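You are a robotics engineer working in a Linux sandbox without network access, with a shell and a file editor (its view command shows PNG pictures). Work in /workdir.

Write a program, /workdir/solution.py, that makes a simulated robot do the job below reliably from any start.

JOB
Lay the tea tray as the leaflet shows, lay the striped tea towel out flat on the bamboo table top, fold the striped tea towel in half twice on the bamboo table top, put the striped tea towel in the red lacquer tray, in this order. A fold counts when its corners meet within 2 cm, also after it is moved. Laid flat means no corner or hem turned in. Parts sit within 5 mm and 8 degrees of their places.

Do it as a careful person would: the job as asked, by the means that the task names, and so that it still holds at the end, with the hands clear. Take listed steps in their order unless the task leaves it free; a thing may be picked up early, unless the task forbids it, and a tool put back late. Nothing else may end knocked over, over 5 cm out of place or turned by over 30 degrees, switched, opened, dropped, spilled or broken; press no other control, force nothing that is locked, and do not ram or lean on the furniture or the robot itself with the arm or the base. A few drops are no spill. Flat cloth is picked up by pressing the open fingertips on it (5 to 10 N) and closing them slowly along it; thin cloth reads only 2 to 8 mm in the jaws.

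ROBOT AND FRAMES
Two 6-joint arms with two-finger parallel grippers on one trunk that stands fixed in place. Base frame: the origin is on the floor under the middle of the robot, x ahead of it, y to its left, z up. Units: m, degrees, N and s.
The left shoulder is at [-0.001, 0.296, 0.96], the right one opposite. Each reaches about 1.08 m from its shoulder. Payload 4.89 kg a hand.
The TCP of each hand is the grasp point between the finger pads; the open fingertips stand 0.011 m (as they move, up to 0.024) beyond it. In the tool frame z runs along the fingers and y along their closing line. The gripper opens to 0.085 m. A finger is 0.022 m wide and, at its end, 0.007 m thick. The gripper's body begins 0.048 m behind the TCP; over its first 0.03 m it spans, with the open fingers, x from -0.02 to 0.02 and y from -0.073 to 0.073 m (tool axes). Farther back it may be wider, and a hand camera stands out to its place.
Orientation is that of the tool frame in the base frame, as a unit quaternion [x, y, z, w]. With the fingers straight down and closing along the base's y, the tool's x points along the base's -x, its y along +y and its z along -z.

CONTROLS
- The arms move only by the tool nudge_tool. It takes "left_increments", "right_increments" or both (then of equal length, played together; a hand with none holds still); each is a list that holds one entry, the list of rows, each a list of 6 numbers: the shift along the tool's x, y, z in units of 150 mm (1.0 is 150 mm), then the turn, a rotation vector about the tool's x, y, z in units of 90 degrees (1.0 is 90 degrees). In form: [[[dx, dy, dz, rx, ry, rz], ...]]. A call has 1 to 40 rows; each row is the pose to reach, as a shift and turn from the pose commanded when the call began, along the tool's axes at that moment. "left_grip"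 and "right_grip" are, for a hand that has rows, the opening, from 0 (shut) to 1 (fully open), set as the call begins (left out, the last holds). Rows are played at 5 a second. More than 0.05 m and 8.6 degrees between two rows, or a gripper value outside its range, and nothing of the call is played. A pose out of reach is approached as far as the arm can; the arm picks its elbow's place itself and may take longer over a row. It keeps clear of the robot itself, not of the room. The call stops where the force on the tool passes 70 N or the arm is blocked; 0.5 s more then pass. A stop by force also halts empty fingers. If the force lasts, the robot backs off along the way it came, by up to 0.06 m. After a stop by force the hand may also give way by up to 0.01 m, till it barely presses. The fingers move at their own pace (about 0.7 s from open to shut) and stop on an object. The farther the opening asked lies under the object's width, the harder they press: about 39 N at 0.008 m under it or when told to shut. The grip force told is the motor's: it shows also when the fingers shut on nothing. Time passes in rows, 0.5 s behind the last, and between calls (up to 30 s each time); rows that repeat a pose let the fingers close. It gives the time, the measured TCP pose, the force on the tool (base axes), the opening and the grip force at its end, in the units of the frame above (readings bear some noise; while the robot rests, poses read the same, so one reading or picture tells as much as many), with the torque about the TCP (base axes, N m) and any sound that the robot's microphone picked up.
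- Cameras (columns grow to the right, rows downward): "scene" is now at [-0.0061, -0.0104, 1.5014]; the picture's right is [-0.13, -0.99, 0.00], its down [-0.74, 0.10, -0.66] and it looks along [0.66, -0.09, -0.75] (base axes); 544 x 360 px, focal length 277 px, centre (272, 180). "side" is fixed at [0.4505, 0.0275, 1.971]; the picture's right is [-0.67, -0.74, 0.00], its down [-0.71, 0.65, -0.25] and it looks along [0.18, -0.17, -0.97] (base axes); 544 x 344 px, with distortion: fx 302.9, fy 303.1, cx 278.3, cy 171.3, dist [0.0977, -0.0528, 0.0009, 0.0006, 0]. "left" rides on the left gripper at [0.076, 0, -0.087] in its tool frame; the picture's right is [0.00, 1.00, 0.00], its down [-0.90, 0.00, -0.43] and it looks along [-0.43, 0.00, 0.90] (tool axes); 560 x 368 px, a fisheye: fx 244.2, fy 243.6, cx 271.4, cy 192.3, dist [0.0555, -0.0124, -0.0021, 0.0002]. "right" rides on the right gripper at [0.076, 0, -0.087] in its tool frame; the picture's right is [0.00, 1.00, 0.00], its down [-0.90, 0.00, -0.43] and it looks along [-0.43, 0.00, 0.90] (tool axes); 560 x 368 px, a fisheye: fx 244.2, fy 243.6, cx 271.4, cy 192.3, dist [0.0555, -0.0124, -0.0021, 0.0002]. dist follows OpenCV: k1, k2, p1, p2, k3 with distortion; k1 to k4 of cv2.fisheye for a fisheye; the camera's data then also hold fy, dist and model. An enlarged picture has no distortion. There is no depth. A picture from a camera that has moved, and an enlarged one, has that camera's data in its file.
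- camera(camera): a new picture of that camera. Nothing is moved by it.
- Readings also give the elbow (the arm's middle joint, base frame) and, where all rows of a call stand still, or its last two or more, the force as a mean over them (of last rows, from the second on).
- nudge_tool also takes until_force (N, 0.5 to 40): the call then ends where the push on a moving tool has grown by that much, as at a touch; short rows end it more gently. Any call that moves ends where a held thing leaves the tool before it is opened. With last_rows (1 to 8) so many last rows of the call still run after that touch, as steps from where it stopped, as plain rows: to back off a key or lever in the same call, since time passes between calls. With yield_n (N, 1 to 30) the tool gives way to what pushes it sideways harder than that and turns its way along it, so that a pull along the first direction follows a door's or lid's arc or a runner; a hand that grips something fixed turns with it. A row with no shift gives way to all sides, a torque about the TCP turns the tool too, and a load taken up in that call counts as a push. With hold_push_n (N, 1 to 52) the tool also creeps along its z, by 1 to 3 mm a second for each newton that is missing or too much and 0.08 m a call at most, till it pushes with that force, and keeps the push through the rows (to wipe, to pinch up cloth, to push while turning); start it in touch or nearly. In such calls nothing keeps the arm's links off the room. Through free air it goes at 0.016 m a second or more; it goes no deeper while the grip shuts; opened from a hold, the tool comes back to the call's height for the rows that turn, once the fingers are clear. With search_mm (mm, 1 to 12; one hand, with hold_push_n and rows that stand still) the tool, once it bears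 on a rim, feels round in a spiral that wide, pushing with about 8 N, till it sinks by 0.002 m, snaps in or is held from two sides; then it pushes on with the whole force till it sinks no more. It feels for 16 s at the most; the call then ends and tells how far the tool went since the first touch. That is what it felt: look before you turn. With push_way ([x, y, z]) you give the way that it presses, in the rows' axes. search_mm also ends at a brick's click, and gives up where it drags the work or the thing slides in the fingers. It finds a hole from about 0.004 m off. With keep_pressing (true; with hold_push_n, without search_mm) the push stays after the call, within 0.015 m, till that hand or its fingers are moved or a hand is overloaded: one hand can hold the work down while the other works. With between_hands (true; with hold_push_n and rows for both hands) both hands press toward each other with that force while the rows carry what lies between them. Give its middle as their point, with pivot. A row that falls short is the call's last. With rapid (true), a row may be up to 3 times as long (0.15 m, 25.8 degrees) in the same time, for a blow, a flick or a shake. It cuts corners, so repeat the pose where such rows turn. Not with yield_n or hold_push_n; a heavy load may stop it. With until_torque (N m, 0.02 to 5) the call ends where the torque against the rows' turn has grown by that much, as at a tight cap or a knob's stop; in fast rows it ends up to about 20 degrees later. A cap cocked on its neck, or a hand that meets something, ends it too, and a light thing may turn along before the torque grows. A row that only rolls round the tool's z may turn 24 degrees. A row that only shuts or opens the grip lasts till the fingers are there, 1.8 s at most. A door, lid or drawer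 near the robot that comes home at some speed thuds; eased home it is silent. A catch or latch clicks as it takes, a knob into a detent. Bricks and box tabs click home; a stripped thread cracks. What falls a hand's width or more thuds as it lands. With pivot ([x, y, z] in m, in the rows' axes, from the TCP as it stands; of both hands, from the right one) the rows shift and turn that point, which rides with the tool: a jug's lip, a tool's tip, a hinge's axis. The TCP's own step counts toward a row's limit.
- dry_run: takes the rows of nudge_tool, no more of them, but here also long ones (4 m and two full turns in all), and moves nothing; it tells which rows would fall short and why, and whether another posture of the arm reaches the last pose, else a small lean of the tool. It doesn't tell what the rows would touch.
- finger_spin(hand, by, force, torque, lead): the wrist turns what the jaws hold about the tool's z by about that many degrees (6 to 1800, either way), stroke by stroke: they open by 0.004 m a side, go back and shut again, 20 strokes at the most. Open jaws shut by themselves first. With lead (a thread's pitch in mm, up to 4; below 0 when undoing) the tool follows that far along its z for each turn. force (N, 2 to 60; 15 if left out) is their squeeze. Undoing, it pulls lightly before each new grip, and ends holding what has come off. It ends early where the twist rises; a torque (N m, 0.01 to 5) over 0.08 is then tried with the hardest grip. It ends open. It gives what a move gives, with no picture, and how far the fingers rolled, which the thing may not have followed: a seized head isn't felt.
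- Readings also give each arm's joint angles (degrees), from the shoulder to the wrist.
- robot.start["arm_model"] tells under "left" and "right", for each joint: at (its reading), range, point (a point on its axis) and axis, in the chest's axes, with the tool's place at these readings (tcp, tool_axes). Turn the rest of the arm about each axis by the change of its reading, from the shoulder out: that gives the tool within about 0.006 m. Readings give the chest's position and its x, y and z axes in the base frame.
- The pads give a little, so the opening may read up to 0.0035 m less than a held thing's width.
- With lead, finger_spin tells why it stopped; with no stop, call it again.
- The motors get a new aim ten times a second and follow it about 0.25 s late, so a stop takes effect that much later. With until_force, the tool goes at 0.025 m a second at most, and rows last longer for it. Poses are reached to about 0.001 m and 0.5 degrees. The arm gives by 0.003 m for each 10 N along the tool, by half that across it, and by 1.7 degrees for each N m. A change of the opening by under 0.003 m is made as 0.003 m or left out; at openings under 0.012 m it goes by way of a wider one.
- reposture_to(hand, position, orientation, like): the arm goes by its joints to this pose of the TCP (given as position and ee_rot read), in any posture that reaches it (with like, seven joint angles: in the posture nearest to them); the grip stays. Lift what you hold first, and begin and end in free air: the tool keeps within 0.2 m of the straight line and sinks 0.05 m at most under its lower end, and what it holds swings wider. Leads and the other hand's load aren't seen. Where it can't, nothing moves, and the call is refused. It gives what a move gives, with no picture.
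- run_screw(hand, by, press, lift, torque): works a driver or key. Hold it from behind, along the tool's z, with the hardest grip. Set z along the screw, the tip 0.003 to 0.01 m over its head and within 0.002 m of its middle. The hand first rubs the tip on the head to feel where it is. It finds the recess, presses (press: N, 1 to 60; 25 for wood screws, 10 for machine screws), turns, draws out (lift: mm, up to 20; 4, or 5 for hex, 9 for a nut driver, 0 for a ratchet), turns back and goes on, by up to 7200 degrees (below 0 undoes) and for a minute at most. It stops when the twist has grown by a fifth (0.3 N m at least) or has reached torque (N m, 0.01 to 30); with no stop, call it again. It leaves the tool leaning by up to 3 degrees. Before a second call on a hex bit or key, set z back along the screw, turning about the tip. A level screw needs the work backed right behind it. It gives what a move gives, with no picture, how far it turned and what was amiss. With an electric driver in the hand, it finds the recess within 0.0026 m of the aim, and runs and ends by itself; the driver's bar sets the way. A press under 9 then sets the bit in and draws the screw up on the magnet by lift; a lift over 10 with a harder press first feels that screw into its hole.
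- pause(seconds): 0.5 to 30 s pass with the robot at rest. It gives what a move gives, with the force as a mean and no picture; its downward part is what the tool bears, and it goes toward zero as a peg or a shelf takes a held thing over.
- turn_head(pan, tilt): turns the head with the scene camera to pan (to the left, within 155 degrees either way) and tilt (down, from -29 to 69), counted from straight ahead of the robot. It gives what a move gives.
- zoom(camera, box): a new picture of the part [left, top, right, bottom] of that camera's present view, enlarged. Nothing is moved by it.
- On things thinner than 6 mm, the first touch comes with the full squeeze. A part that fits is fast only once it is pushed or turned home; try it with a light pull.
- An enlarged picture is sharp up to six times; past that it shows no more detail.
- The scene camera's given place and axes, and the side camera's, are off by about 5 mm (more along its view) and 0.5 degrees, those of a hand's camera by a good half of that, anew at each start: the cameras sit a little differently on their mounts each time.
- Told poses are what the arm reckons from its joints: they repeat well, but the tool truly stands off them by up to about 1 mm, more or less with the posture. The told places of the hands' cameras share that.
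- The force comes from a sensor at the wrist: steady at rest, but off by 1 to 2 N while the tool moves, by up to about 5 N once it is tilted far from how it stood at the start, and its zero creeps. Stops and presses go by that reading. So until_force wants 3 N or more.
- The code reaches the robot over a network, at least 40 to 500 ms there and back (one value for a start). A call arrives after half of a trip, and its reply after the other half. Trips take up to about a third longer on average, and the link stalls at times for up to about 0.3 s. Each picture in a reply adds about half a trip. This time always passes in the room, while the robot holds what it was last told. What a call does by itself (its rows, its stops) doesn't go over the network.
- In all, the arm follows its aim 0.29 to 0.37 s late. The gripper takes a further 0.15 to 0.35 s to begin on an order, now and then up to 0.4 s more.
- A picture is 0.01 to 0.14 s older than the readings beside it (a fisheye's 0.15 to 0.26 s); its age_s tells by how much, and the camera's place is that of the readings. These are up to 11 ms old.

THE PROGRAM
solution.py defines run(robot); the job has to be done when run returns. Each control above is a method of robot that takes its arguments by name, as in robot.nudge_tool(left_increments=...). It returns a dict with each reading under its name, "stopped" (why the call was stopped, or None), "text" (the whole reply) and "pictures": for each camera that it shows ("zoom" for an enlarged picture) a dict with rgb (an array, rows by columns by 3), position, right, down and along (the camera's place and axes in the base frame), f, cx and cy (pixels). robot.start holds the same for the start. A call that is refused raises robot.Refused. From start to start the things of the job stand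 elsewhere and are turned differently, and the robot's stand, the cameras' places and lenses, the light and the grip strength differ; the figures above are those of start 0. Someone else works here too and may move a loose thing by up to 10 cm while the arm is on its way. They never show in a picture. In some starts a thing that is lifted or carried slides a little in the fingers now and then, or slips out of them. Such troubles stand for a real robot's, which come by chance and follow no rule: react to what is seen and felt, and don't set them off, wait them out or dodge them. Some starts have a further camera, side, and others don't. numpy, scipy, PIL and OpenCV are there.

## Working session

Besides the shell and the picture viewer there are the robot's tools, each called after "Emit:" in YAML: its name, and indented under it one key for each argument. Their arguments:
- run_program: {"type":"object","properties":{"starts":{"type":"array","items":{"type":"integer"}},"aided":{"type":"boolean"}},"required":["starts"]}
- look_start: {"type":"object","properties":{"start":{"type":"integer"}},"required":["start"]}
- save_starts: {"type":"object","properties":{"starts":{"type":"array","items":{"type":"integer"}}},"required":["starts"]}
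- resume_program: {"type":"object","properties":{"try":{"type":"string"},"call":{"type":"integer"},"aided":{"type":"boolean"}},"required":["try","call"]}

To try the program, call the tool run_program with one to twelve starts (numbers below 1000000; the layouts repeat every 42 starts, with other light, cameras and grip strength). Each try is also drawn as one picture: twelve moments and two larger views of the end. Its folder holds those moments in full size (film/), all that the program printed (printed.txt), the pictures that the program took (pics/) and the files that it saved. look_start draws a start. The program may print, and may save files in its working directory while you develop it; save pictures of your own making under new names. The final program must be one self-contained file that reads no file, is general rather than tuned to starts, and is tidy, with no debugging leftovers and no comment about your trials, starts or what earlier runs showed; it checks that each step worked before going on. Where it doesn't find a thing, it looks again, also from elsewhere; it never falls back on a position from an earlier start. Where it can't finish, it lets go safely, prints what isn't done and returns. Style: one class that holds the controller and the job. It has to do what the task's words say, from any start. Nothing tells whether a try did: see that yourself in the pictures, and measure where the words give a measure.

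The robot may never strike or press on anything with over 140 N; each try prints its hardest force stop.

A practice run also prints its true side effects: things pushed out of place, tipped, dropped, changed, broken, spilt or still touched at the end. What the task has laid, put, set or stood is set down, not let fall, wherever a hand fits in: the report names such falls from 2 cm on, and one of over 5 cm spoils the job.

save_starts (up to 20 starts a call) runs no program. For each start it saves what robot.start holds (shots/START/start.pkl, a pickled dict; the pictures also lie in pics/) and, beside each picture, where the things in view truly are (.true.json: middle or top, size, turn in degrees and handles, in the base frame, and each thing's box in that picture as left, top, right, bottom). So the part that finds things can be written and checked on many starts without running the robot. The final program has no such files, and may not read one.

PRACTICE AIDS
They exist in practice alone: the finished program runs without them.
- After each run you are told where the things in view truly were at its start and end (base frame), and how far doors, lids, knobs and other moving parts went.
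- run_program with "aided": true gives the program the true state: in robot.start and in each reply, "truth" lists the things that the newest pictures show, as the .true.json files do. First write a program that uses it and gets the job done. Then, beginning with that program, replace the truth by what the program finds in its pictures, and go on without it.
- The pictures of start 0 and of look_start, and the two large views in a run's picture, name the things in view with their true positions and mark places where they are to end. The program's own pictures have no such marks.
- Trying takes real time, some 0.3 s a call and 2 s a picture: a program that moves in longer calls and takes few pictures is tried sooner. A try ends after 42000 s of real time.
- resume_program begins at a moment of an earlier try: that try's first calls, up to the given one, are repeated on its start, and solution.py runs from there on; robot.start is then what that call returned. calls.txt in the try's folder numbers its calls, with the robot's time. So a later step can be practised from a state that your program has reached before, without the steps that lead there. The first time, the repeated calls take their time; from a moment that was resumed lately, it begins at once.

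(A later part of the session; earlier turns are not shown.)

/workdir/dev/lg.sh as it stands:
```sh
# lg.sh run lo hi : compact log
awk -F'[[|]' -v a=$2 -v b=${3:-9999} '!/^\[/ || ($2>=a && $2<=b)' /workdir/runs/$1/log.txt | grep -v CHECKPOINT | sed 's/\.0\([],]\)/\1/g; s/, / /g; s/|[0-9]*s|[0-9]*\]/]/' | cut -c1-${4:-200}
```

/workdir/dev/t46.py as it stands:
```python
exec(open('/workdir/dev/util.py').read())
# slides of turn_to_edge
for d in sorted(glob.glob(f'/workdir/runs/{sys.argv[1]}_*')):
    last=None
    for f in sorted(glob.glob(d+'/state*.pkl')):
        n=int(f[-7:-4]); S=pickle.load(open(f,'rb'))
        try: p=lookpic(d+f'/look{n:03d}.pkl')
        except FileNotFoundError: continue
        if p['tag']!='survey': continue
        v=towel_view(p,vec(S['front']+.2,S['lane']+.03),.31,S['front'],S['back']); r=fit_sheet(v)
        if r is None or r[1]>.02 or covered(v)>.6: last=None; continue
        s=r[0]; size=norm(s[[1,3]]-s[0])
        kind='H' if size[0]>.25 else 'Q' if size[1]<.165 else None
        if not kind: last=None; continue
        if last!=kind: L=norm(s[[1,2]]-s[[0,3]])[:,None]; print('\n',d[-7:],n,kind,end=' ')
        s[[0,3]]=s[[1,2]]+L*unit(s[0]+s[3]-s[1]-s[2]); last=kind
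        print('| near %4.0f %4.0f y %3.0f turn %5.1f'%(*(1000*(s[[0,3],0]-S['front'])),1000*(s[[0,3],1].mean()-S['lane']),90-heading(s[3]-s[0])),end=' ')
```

```bash
cd /workdir; sh dev/lg.sh 051_start23 0 999 130 | grep -v -E "CHECK|tips"; python3 dev/t46.py 051
```

```text
[168] TOWEL check1 [[39 625 1] [41 616 10] [39 320 3] [37 328 1]] 0.51 0.75 [0.022 0.0848]
[168] SHEET True ([177 295 178 307] 0.0015 [3 2 1 4]) area 1.022
[172]    push 7 1.8 [-0.7 1.1 0.8] [-0.15 -0.1 0.03] [20.0359 -0.0399 0.2256]
[173]    push 7 1.3 [-0.8 -1.6 5.7] [0.04 -0.05 0.05] [-78.5546 0.1774 -0.1451]
[178] TOWEL check1 [[330 581 1] [322 580 10] [29 611 3] [36 611 1]] 0.51 0.75 [0.0848 0.0848]
[178] SHEET True ([296 176 305 176] 0.0023 [1 1 3 4]) area 1.012
[182]    push 7 2.4 [-0.9 0.4 0.7] [-0.04 -0.14 0.03] [-4.0131 0.2372 0.2211]
[183]    push 7 1.2 [0.5 0.5 7.3] [0.03 -0.17 -0.01] [-0 0 0]
[188] TOWEL check1 [[283 588 1] [274 587 10] [-21 596 1] [-13 597 1]] 0.51 0.75 [0.0848 0.0848]
[188] SHEET True ([293 176 303 176] 0.0184 [5 0 3 4]) area 1.001
[198] TOWEL faces [[282 589 1] [273 587 10] [-20 587 18] [1 579 3]] 0.5 0.766 [0.0024 0.0028]
[200] TOWEL carry [[282 589 4] [275 587 11] [270 574 26] [257 563 10]] 0.25 0.773 [0.0024 0.0032]
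[205] TOWEL check2 [[283 596 1] [275 594 10] [285 584 5] [266 572 15]] 0.27 0.765 [0.02 0.0852]
[205] SHEET True ([149 183 147 179] 0.0012 [3 2 6 1]) area 1.031
[209]    push 7 3.3 [-1.8 1.1 4.8] [-0.08 -0.2 0.03] [-69.8902 0.2534 -0.0373]
[210]    push 7 3.0 [0.6 0.3 8.1] [0.05 0.01 -0.1] [29.9071 -0.0296 0.1107]
[215] TOWEL check2 [[66 524 1] [69 516 10] [78 529 4] [92 511 15]] 0.26 0.766 [0.0852 0.0852]
[215] SHEET True ([179 149 184 149] 0.0013 [1 3 3 5]) area 1.038
[219]    push 7 3.4 [-1.2 0.7 5.2] [0.06 -0.08 0.04] [10.3266 0.1141 0.0103]
[220]    push 7 3.2 [0.6 -0.5 6.9] [0.08 -0.21 -0.02] [0.2292 -0.0007 0.3438]
[225] TOWEL check2 [[-21 541 -3] [-22 533 7] [-10 545 4] [1 524 15]] 0.26 0.766 [0.0852 0.0852]
[225] SHEET True ([169 148 173 150] 0.0083 [3 3 4 2]) area 0.982
[227] find_red_tray [] -> [[0.7345 0.1436] -1.2873]
[237] TOWEL faces [[-14 538 24] [-16 533 22] [-4 544 22] [-2 532 13]] 0.25 0.764 [0.004 0.0852]
[240] TOWEL carry [[312 856 36] [305 859 33] [318 846 34] [306 846 24]] 0.25 0.776 [0.004 0.0852]
[241] TOWEL laid [[312 856 36] [305 859 33] [318 846 34] [306 846 24]] 0.25 0.776 [0.004 0.0852]
[246] TOWEL check2 [[323 868 8] [315 867 14] [327 856 10] [307 849 18]] 0.26 0.767 [0.022 0.0852]
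[246] SHEET True ([147 181 149 178] 0.0021 [2 2 6 1]) area 1.021
[246] settle_in_tray [] -> None
[246] put_in_tray [[[0.6230999827384949 -0.22669999301433563] [0.7716000080108643 -0.22990000247955322] [0.7746000289916992 -0.046
[246] MEET end [10 13 27 17 20 23]

 start23 178 H | near   17   28 y  54 turn   3.6 | near  -20  -21 y  39 turn  -0.2 
 start23 215 Q | near   93   66 y -17 turn -10.5 | near  -21  -22 y  -1 turn  -0.4 
```

```bash
cd /workdir && wc -l src/*.py
```

```text
   68 src/00_head.py
  144 src/10_geom.py
  143 src/20_vision.py
  197 src/25_teavision.py
  189 src/30_clothvision.py
  158 src/40_ctrl.py
  321 src/50_tea.py
  502 src/60_cloth.py
    4 src/90_run.py
 1726 total
```

```bash
cd /workdir && sed -n 1,420p src/60_cloth.py
```

```text
    # ---------------------------------------------------------------- handling cloth

    def rest(self, hand):
        spot = vec(self.front + 0.05, self.wall + 0.54 + 0.35 * SIDE[hand], 1.0)
        if norm(self.tip(hand) - spot) > 0.03:
            self.travel({hand: self.leaned(hand, spot)})

    def look_down(self, centre, height, radius):
        """An enlarged picture of a spot on the table, from the right camera that high over it."""
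        self.rest("left")
        spot = vec(centre[0] + 0.076 - 0.1 * height, centre[1], TABLE + height - 0.1)
        self.travel({"right": self.leaned("right", spot)}, TABLE + 0.11, grip=OPEN)
        return self.look("right", vec(centre, TABLE), radius)

    def survey(self):
        """The towel as it lies; if it isn't on the free strip, it is sought round about."""
        for x, y in ((0.2, 0.03), (0.25, 0.22), (0.3, -0.15), (0.1, 0.1)):
            centre = vec(self.front + x, self.lane + y)
            view = towel_view(self.look_down(centre, 0.47, 0.31), centre, 0.31, self.front, self.back)
            if covered(view) > 0.08:
                return view
        raise RuntimeError("the towel was not found")

    def find_red_tray(self):
        """Finds the red tray, and the middle of the free strip between it and the tea tray."""
        for x, y in ((0.22, 0.68), (0.15, 0.66), (0.3, 0.68), (0.22, 0.6)):
            centre = vec(self.front + x, self.wall + y)
            found = find_red_tray(self.look_down(centre, 0.45, 0.31), centre)
            if found:
                middle, turn = self.red_tray = found
                self.lane = (self.tray[1] + TRAY_HALF[0] + middle[1] - np.abs(towards(90 - turn)) @ RED_TRAY / 2) / 2
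                return found
        raise RuntimeError("the red tray was not found")

    def obstacles(self):
        """How high things stand that the fingers must keep off; beyond the table's edge they can't press."""
        points = map_points()
        rim = np.abs(depth_in(self.red_tray, points) - 0.003) < 0.003
        low = np.maximum(RED_RIM * rim, 0.004 * (points[..., 0] < self.front - 0.012))
        return widened(np.maximum(self.fixtures(), TABLE + low), 0.007)

    def pinch_pose(self, hand, spot, ridge, yaw=0.0, tilt=0.0, opening=PINCH, askew=0):
        """The pose that pinches up a ridge with that heading, as near to a yaw and a tilt as can be, or None."""
        ground, yaw = self.obstacles(), yaw + wrap(ridge - yaw, 180)
        swept = np.vstack([hand_hull(width) for width in np.linspace(0, opening, 3)])
        changes = [(turn, more) for turn in range(-askew, askew + 1, 15) for more in range(-40, 41, 10)
                   if abs(tilt + more) < 46 and abs(yaw + turn) < 170]
        for turn, more in sorted(changes, key=lambda change: np.hypot(1.5 * change[0], change[1])):
            lean = towards(yaw + turn) * (tilt + more)
            place = spot + towards(ridge) * 0.012 * abs(turn) / 45 + 0.008 * unit(lean)
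            p = tip_pose(vec(place, TABLE + 0.002), yaw + turn, lean, opening)
            hull = p[:3] + swept @ axes(p).T
            if (hull[:, 2] > map_height(ground, hull)).all() and self.possible(hand, above(p, 0.03), opening):
                return p
        return None

    def corner_pose(self, hand, tip, along, inward, yaw):
        """The pose that pinches a ridge along one hem of a corner, or else in some other way."""
        for ridge, across in ((along, inward), (inward, along)):
            p = self.pinch_pose(hand, tip + 0.018 * ridge + 0.03 * across, heading(ridge), yaw)
            if p is not None:
                return p
        return self.end_pose(hand, tip, unit(along + inward), yaw)

    def end_pose(self, hand, tip, inward, yaw):
        """The pose that gathers up an end of the towel, whatever its shape."""
        return self.pinch_pose(hand, tip + 0.028 * inward, heading(inward), yaw, 10, askew=45)

    def can_take(self, poses):
        return all(p is not None for p in poses.values()) and self.gap_between(poses) > 0.015

    def hover(self, poses, opening):
        if any(p is None for p in poses.values()):
            raise RuntimeError("the towel lies where the fingers can't get at it")
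        self.travel({h: above(p, 0.03) for h, p in poses.items()}, TABLE + 0.1, grip=opening)

    def press(self, poses, force, **how):
        self.move({h: [above(p, 0.002)] for h, p in poses.items()}, speed=0.05)
        self.set_grip(poses, None, hold=3, hold_push_n=force, **how)

    def lift_off(self, hands, by=0.05 * Z, speed=0.1):
        self.move({h: [self.in_reach(h, self.shifted(h, by))] for h in hands}, speed)

    def ease_off(self, hands):
        """Lifts fingertips that have pressed on cloth, slowly, so that it doesn't cling to them."""
        self.lift_off(hands, 0.014 * Z, speed=0.007)
        self.lift_off(hands, 0.03 * Z)

    def let_go(self, hands):
        self.set_grip(hands, 0.05, hold=4)
        self.lift_off(hands)

    def pinch(self, poses, opening=PINCH):
        """Presses the open fingertips on the cloth and shuts them along it; a hand that gets none tries again."""
        self.hover(poses, opening)
        empty = poses
        for _ in range(2):
            self.press(empty, 8)
            self.set_grip(empty, 0, hold=5, hold_push_n=8)
            empty = {h: p for h, p in empty.items() if h not in self.holding()}
            if not empty:
                return
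            self.move({h: [above(p, 0.012)] for h, p in empty.items()}, speed=0.05, hold=1)
            self.set_grip(empty, opening, hold=3)
        self.let_go(poses)
        raise RuntimeError("the fingers got no hold of the towel")

    def holding(self):
        return [h for h in HANDS if 0.0008 < self.opening(h) < 0.018]

    def carry(self, paths, speed=0.2, **how):
        stopped = self.move(paths, speed, **how)
        if set(paths) - set(self.holding()):
            raise RuntimeError("the towel has left the fingers")
        if stopped and "until_force" not in how:
            raise RuntimeError(f"the towel was held up ({stopped})")

    def side_by_side(self, track, span, yaws):
        return {h: [self.leaned(h, spot + SIDE[h] * span / 2 * Y, yaws[h], opening=0) for spot in track] for h in HANDS}

    def hang_taut(self, spot, longest, yaws):
        """Lifts the towel between both hands and draws it taut; tells how far apart they then are."""
        apart = self.tip("left") - self.tip("right")
        span = np.clip(norm(apart), 0.14, longest) - 0.015
        halfway = (apart + span * Y) / 2
        bulge = pose((span * unit(halfway) - halfway) / 2)
        self.carry({h: [lifted, (lifted + end) / 2 + SIDE[h] * bulge, end]
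                    for h, (end,) in self.side_by_side([spot], span, yaws).items()
                    for lifted in [self.shifted(h, 0.05 * Z)]}, hold=2)
        self.carry(self.side_by_side([spot], longest, yaws), speed=0.008 + (longest - span) / 25, until_force=3.5)
        return self.tip("left")[1] - self.tip("right")[1] - 0.005

    def put_towel_down(self):
        """Lays whatever hangs in the fingers in a streak on the free strip, and lets go."""
        hands = self.holding()
        if not hands:
            return
        for hand in set(HANDS) - set(hands):
            self.let_go([hand])
            self.rest(hand)
        middle = np.mean([self.tip(h) for h in hands], axis=0)
        aslant, length = (35, 0.41) if len(hands) == 1 else (0, 0.25)
        way = vec(towards(180 + aslant), 0)
        track = laying_track(vec(self.front + 0.2, self.lane + 0.015, TABLE + 0.015) + length / 2 * way, way, length, 0)
        lifted = [vec(spot[:2], TABLE + length + 0.07) for spot in (middle, track[0])]
        self.move({h: [self.leaned(h, spot + (self.tip(h) - middle) * (1, 1, 0), self.at(h)[3], opening=0)
                       for spot in (*lifted, *track)] for h in hands}, speed=0.15)
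        self.let_go(hands)

    def recover(self, trouble):
        """Frees the hands after a step has failed, and looks for the red tray unless the towel hides it."""
        print(f"Taking the towel anew: {trouble}.")
        self.put_towel_down()
        with contextlib.suppress(RuntimeError):
            self.find_red_tray()

    # ---------------------------------------------------------------- spreading the towel

    def spread_towel(self, lying):
        """Looks at the towel and works on it, again and again till it lies flat; gives its corners."""
        done = [lying]
        for _ in range(30):
            view = self.survey()
            sheet = lies_as(view, TOWEL, 0.012, 0.035)
            gaps = np.zeros(4) if sheet is None else corner_gaps(view, sheet)
            curled = np.flatnonzero(gaps > (max(0.0088, 0.0005 * len(done)) if done[-1] == "stroked" else 0.0052))
            if sheet is not None and len(curled) == 0:
                return sheet
            try:
                if done[-1] == "doubled":
                    self.put_leaflet_back(view)
                if len(curled) and done[-1] != "stroked":
                    done.append("stroked")
                    for k in curled:
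                        self.stroke_out(sheet, k, gaps[k])
                else:
                    done.append(self.open_further(view, done, turn_over=len(curled) > 0))
            except RuntimeError as trouble:
                done.append("shaken")
                self.recover(trouble)
        raise RuntimeError("the towel would not lie flat")

    def put_leaflet_back(self, view):
        """If the towel has dragged the leaflet into the free strip, pushes its foot back to where it stood."""
        paper = view["points"][view["paper"] & (view["points"][..., 1] > self.lane - 0.13)]
        if paper[:, 0].min(initial=np.inf) > self.back - 0.025:
            return
        foot = paper[paper[:, 0].argmin()]
        start, end = (self.leaned("right", vec(x, foot[1] - 0.025, TABLE + 0.006), opening=0)
                      for x in (foot[0] - 0.03, self.back - 0.008))
        self.hover({"right": start}, 0)
        self.go("right", start, end, until_force=8)
        self.lift_off(["right"], 0.04 * (Z - X))

    def open_further(self, view, done, turn_over):
        """Takes the towel by the best hold that it offers and lays it anew; tells how it was laid.
        The edge that trailed last is the cleanest; taken by its near edge, the towel is drawn in face down."""
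        drawn = done[-1] == "drawn"
        ends = edge_ends(view, -X if drawn or turn_over else X) if lies_open(view) else None
        whole = ends and norm(ends["left"][0] - ends["right"][0]) > TOWEL[1] - (0.05 if drawn else 0.025)
        if whole and drawn:
            self.lay_flat(self.take_edge(ends))
            return "flat"
        if whole and done[-5:].count("flat") < 2:
            yaws = self.take_edge(ends)
        else:
            yaws = done[-1] == "doubled" and self.take_short_edge(view)
        if yaws:
            self.draw_over_edge(yaws)
            return "drawn"
        if done[-1] == "doubled":
            ends_free = covered(view) > 0.56 and done[-2] != "doubled"
        else:
            ends_free = (done[-1] in ("heaped", "drawn") or done[-4:] == 2 * ["shaken", "trailed"]
                         or extent(view) > (0.38 if done[-1] == "folded" else 0.34))
        if ends_free and self.take_ends(view, slant=(0, 0.15, -0.15)[done.count("doubled") % 3]):
            self.lay_doubled()
            return "doubled"
        trailed = done[-1] in ("doubled", "shaken")
        if trailed:
            self.take_outermost(view, 30, 0.01)
        else:
            self.take_top_layer(view)
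        self.put_towel_down()
        return "trailed" if trailed else "shaken"

    def take_outermost(self, view, way, inset):
        """Pinches the towel with one hand, as far out toward a heading as can be, that far inside its outline."""
        depth = VIEW_STEP * ndimage.distance_transform_edt(view["towel"])
        cloth = view["points"][depth > min(inset, 0.8 * depth.max())][:, :2]
        for spot in cloth[np.argsort(-cloth @ towards(way))][::150]:
            hand = "left" if spot[1] > self.lane + 0.15 else "right"
            p = self.pinch_pose(hand, spot, way, askew=90)
            if p is not None:
                self.rest(OTHER[hand])
                self.pinch({hand: p})
                return hand
        raise RuntimeError("the towel lies where it can't be pinched")

    def take_top_layer(self, view):
        """Pinches one layer alone if it can, so that the folds fall open when it is lifted."""
        for way in (135, 45, -45) if covered(view) > 0.4 else (45, 135, -45):
            if self.holding():
                self.let_go(self.holding())
            hand = self.take_outermost(view, way, 0.035)
            self.lift_off([hand], 0.03 * Z)
            if hand in self.holding() and self.opening(hand) < 0.0028:
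                return

    def take_ends(self, view, slant):
        """Pinches two ends of the towel that lie far apart, whatever its shape; tells whether it could.
        The slant favours one diagonal, so that a hem that was caught doubled hangs free the next time."""
        line, own = outline(view)
        line = line[own & (line[:, 0] > self.front + 0.015)]
        if len(line) == 0:
            return False
        pairs = [{h: end_of(view, line, SIDE[h] * towards(way)) for h in HANDS} for way in range(30, 166, 15)]
        spans = np.array([ends["left"][0] - ends["right"][0] for ends in pairs])
        for k in np.argsort(slant * spans[:, 0] - norm(spans), kind="stable"):
            turn = wrap(heading(spans[k]) - 90)
            poses = {h: self.end_pose(h, *pairs[k][h], np.clip(turn - 75 * SIDE[h], -100, 100)) for h in HANDS}
            if abs(turn) < 95 and self.can_take(poses):
                self.pinch(poses)
                return True
        return False

    def lay_doubled(self):
        """Lays the towel down doubled along the line between the hands, so that a corner trails."""
        yaws, depth = {h: -90 * SIDE[h] for h in HANDS}, TOWEL.prod() / norm(TOWEL)
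        track = laying_track(vec(self.front + 0.07, self.lane, TABLE + 0.015), -X, depth, 0.05)
        span = self.hang_taut(track[0] + (-0.08, 0.06, 0.07), norm(TOWEL) - 0.03, yaws)
        # A wide span passes left of the tea tray, and ends right of a red tray that stands near the edge.
        back = np.interp(self.red_tray[0][0] - self.front, (0.22, 0.26), (2, 1))
        aside = max(span / 2 - 0.16, 0) * (1 - back * LAYING ** 2)
        self.carry(self.side_by_side(track + np.outer(aside, Y), span, yaws), speed=0.15)
        self.let_go(HANDS)

    def take_short_edge(self, view):
        """Pinches a corner and the far end of its short edge; gives the yaws that square it up, or None."""
        for hand, tip, along, inward, end in short_edges(view):
            turn = wrap(-90 * SIDE[hand] - heading(along))
            yaws = {h: np.clip(-45 * SIDE[h] - turn, -70, 70) for h in HANDS}
            poses = {hand: self.corner_pose(hand, tip, inward, along, yaws[hand]),
                     OTHER[hand]: self.end_pose(OTHER[hand], *end, yaws[OTHER[hand]])}
            if abs(turn) < 110 and self.can_take(poses):
                self.pinch(poses)
                return {h: np.clip(p[3] + turn, -140, 140) for h, p in poses.items()}
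        return None

    def take_edge(self, ends):
        """Pinches both corners of an edge; gives the hands' yaws that square it up."""
        poses = {h: self.corner_pose(h, *end, -89 * SIDE[h]) for h, end in ends.items()}
        self.pinch(poses)
        return {h: poses[h][3] + wrap(-90 * SIDE[h] - heading(end[1])) for h, end in ends.items()}

    def draw_over_edge(self, yaws):
        """Lets the towel hang in front of the table and draws it in over the edge, which smooths it."""
        edge = vec(self.front, self.lane, TABLE)
        span = self.hang_taut(edge + (0.1, 0, 0.37), TOWEL[1] - 0.03, yaws)
        track = edge + [(-0.05, 0, 0.36), (-0.05, 0, 0.15), (0.06, 0, 0.04), (0.2, 0, 0.025), (0.345, 0, 0.015)]
        self.carry(self.side_by_side(track, span, yaws), speed=0.15)
        self.let_go(HANDS)

    def lay_flat(self, yaws):
        """Lays the towel out toward the robot, lets the held hem unroll over the table's edge and slides it in."""
        edge = vec(self.front, self.lane, TABLE)
        track = [*laying_track(edge + (0.04, 0, 0.02), -X, 0.3, 0.04), edge + (-0.008, 0, 0.018)]
        span = self.hang_taut(edge + (0.25, 0, 0.36), TOWEL[1] - 0.03, yaws)
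        self.carry(self.side_by_side([track[0] + 0.03 * Z], span, yaws), speed=0.12, hold=3)
        self.carry(self.side_by_side(track, span, yaws), speed=0.15, hold=1)
        self.let_go(HANDS)
        poses = {h: self.leaned(h, edge + (0.34, 0.11 * SIDE[h], 0.001), -60 * SIDE[h], opening=0) - pose(0.09 * X)
                 for h in HANDS}
        self.hover(poses, 0)
        self.press(poses, 3)
        room = min(0.08, self.back - self.front - 0.318)
        self.move({h: [self.shifted(h, room * X)] for h in HANDS}, speed=0.05, hold=2, hold_push_n=3)
        self.ease_off(HANDS)

    def stroke_out(self, sheet, k, gap):
        """Strokes a curled corner outward with the shut fingertips, while the other hand holds the towel down."""
        hand, other = HANDS if k > 1 else HANDS[::-1]
        outward = unit(unit(sheet[k] - sheet[k - 1]) + unit(sheet[k] - sheet[k - 3]))
        corner = self.leaned(hand, vec(sheet[k], TABLE + 0.0045), wrap(heading(outward) + 90, 180), opening=0)
        start, end = (corner - pose(vec(inside * outward, 0)) for inside in (0.022 + 2 * gap, 0.006))
        pin = self.leaned(other, vec(sheet[k - 2] + 0.06 * outward, TABLE + 0.001), -60 * SIDE[other], opening=0)
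        self.hover({hand: start, other: pin}, 0)
        self.press({other: pin}, 4, keep_pressing=True)
        self.go(hand, start, speed=0.04, hold=2)
        self.go(hand, end, speed=0.02, hold=1)
        self.set_grip([hand], None, hold=5, hold_push_n=4)
        self.ease_off(HANDS)

    # ---------------------------------------------------------------- folding the towel

    def first_fold(self, sheet):
        """Pinches the towel at both ends of its middle line and lifts it till the halves hang together.
        They are drawn in over the table's edge, behind fingertips that lean like a brush."""
        ends = {"left": sheet[2:].mean(0) + (0.003, 0), "right": sheet[:2].mean(0) + (0.0025, 0)}
        ridge = unit(ends["left"] - ends["right"])
        self.pinch({h: self.pinch_pose(h, ends[h] - 0.02 * SIDE[h] * ridge, heading(ridge), -90 * SIDE[h], 0, CREASE)
                    for h in HANDS}, CREASE)
        span, edge = norm(self.tip("left") - self.tip("right")) - 0.001, vec(self.front, self.lane, TABLE)
        track = ((0.18, 0.19, 0), (-0.06, 0.2, 0), (-0.06, 0.08, 0), (0.04, 0.035, 10), (0.12, 0.02, 25), (0.2, 0.006, BRUSH))
        paths = {h: [self.leaned(h, edge + (x, SIDE[h] * span / 2, z), -90 * SIDE[h], -lean * X[:2], 0)
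                     for x, z, lean in track] for h in HANDS}
        self.carry({h: path[:2] for h, path in paths.items()}, speed=0.12, hold=3)
        self.carry({h: path[2:] for h, path in paths.items()}, speed=0.1)
        self.slip_off(HANDS, 0.03 * (Z + X))
        return self.folded(HALVED)

    def slide(self, spot, yaw, track):
        """Presses the open left fingertips on the towel at a spot, and leads them through places and turns."""
        track = np.vstack([vec(spot, 0), track])
        for tilt in (0, 10, 20):
            path = [tip_pose(vec(x, y, TABLE + 0.005), yaw + turn, tilt * towards(yaw + turn), OPEN)
                    for x, y, turn in track]
            if all(self.possible("left", above(p, 0.03)) for p in path):
                break
        self.rest("right")
        self.hover({"left": path[0]}, OPEN)
        self.press({"left": path[0]}, 7)
        sunk = self.at("left")[2] - path[0][2]
        self.go("left", *(above(p, sunk) for p in path[1:]), speed=0.05, turn=25, hold=1, hold_push_n=7)
        self.ease_off(["left"])

    def turn_to_edge(self, sheet, size, sense, side):
        """Gives the folded towel a quarter turn, and slides it till its near end juts over the table's edge."""
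        turn = SLIP * (90 + 90 * sense - heading(sheet[2:].sum(0) - sheet[:2].sum(0)))
        track = ((0.16, self.lane, 0.33), (0.18, self.lane, 0.67), (0.17, side, 1))
        self.slide(sheet.mean(0), -25 - 45 * sense, [(self.front + x, y, share * turn) for x, y, share in track])
        sheet = self.folded(size)
        lengths = norm(sheet[[1, 2]] - sheet[[0, 3]])[:, None]
        for tolerance in (0.005, 0.007, 0.009):
            end, turn = sheet[[0, 3]].mean(0), 90 - heading(sheet[3] - sheet[0])
            self.slide(end + 0.07 * towards(-turn), -turn, [(self.front + 0.069 - JUT, side, turn)])
            sheet = self.folded(size, slack=0.04, blunt=0.04)
            # The jutting end droops, so its corners are reckoned from the far ones.
            sheet[[0, 3]] = sheet[[1, 2]] + lengths * unit(sheet[0] + sheet[3] - sheet[1] - sheet[2])
            if np.abs(sheet[[0, 3], 0] + JUT - self.front).max() < tolerance:
                return sheet
        raise RuntimeError("the towel would not come to lie at the table's edge")

    def scoop_poses(self, hand, side, best, leaning, lower=-1):
        """The poses that lead the lower finger down beside a jutting corner, under it, and up with it."""
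        for lean, way in [(leaning - less, best - SIDE[hand] * off) for less in (0, 5) for off in range(0, 19, 2)]:
            # A hand that has to lean over the table keeps its knuckle above it.
            poses, deepest = [], -0.01 if abs(way) > 92 else -np.inf
            for inside, height, opening in SCOOPING:
                spot = vec(self.front, side - inside * SIDE[hand], TABLE + max(height, deepest))
                p = pose(spot, way + 90 * lower, lean * towards(way))
                p = p - pose(axes(p) @ (0, lower * opening / 2, fingertip(opening)))
                hull = p[:3] + hand_hull(opening) @ axes(p).T
                lowest = hull[hull[:, 2] < TABLE + 0.003]
                poses.append(p + pose((self.front - 0.002 - lowest[:, 0].max()) * X))
            if all(self.possible(hand, p, PINCH) for p in [above(poses[0], 0.06), *poses]):
                return poses
        raise RuntimeError(f"the {hand} hand can't reach under the towel's end")

    def scoop(self, poses):
        """Takes jutting corners by their faces."""
        self.travel({h: way[0] for h, way in poses.items()}, TABLE + 0.1, grip=SCOOPING[0][2])
        for stage, (_, _, opening) in enumerate(SCOOPING[1:], 1):
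            # Cloth that settles between the closing fingers may stop a move once.
            if all(self.move({h: [way[stage]] for h, way in poses.items()}, 0.05, grip=opening, hold=1 if opening else 3)
                   for _ in range(2)):
                raise RuntimeError("a hand was stopped at the table's edge")
        if set(poses) - set(self.holding()):
            raise RuntimeError("the fingers missed the towel's end")

    def second_fold(self, sheet):
        """Takes one end of the towel by its corners and turns it over like a page."""
        sheet = self.turn_to_edge(sheet, HALVED[::-1], -1, self.lane + 0.04)
        corners = {"left": sheet[3], "right": sheet[0]}
        self.scoop({h: self.scoop_poses(h, corner[1], *SCOOP[h]) for h, corner in corners.items()})
        half, paths = (self.tip("left")[1] - self.tip("right")[1]) / 2 - 0.001, {}
        for hand, (way, lean) in SCOOP.items():
            start = self.tip(hand) - 0.003 * SIDE[hand] * Y
            end = vec(sheet[1:3].mean(0) + SIDE[hand] * half * unit(sheet[2] - sheet[1]), TABLE + 0.006)
```

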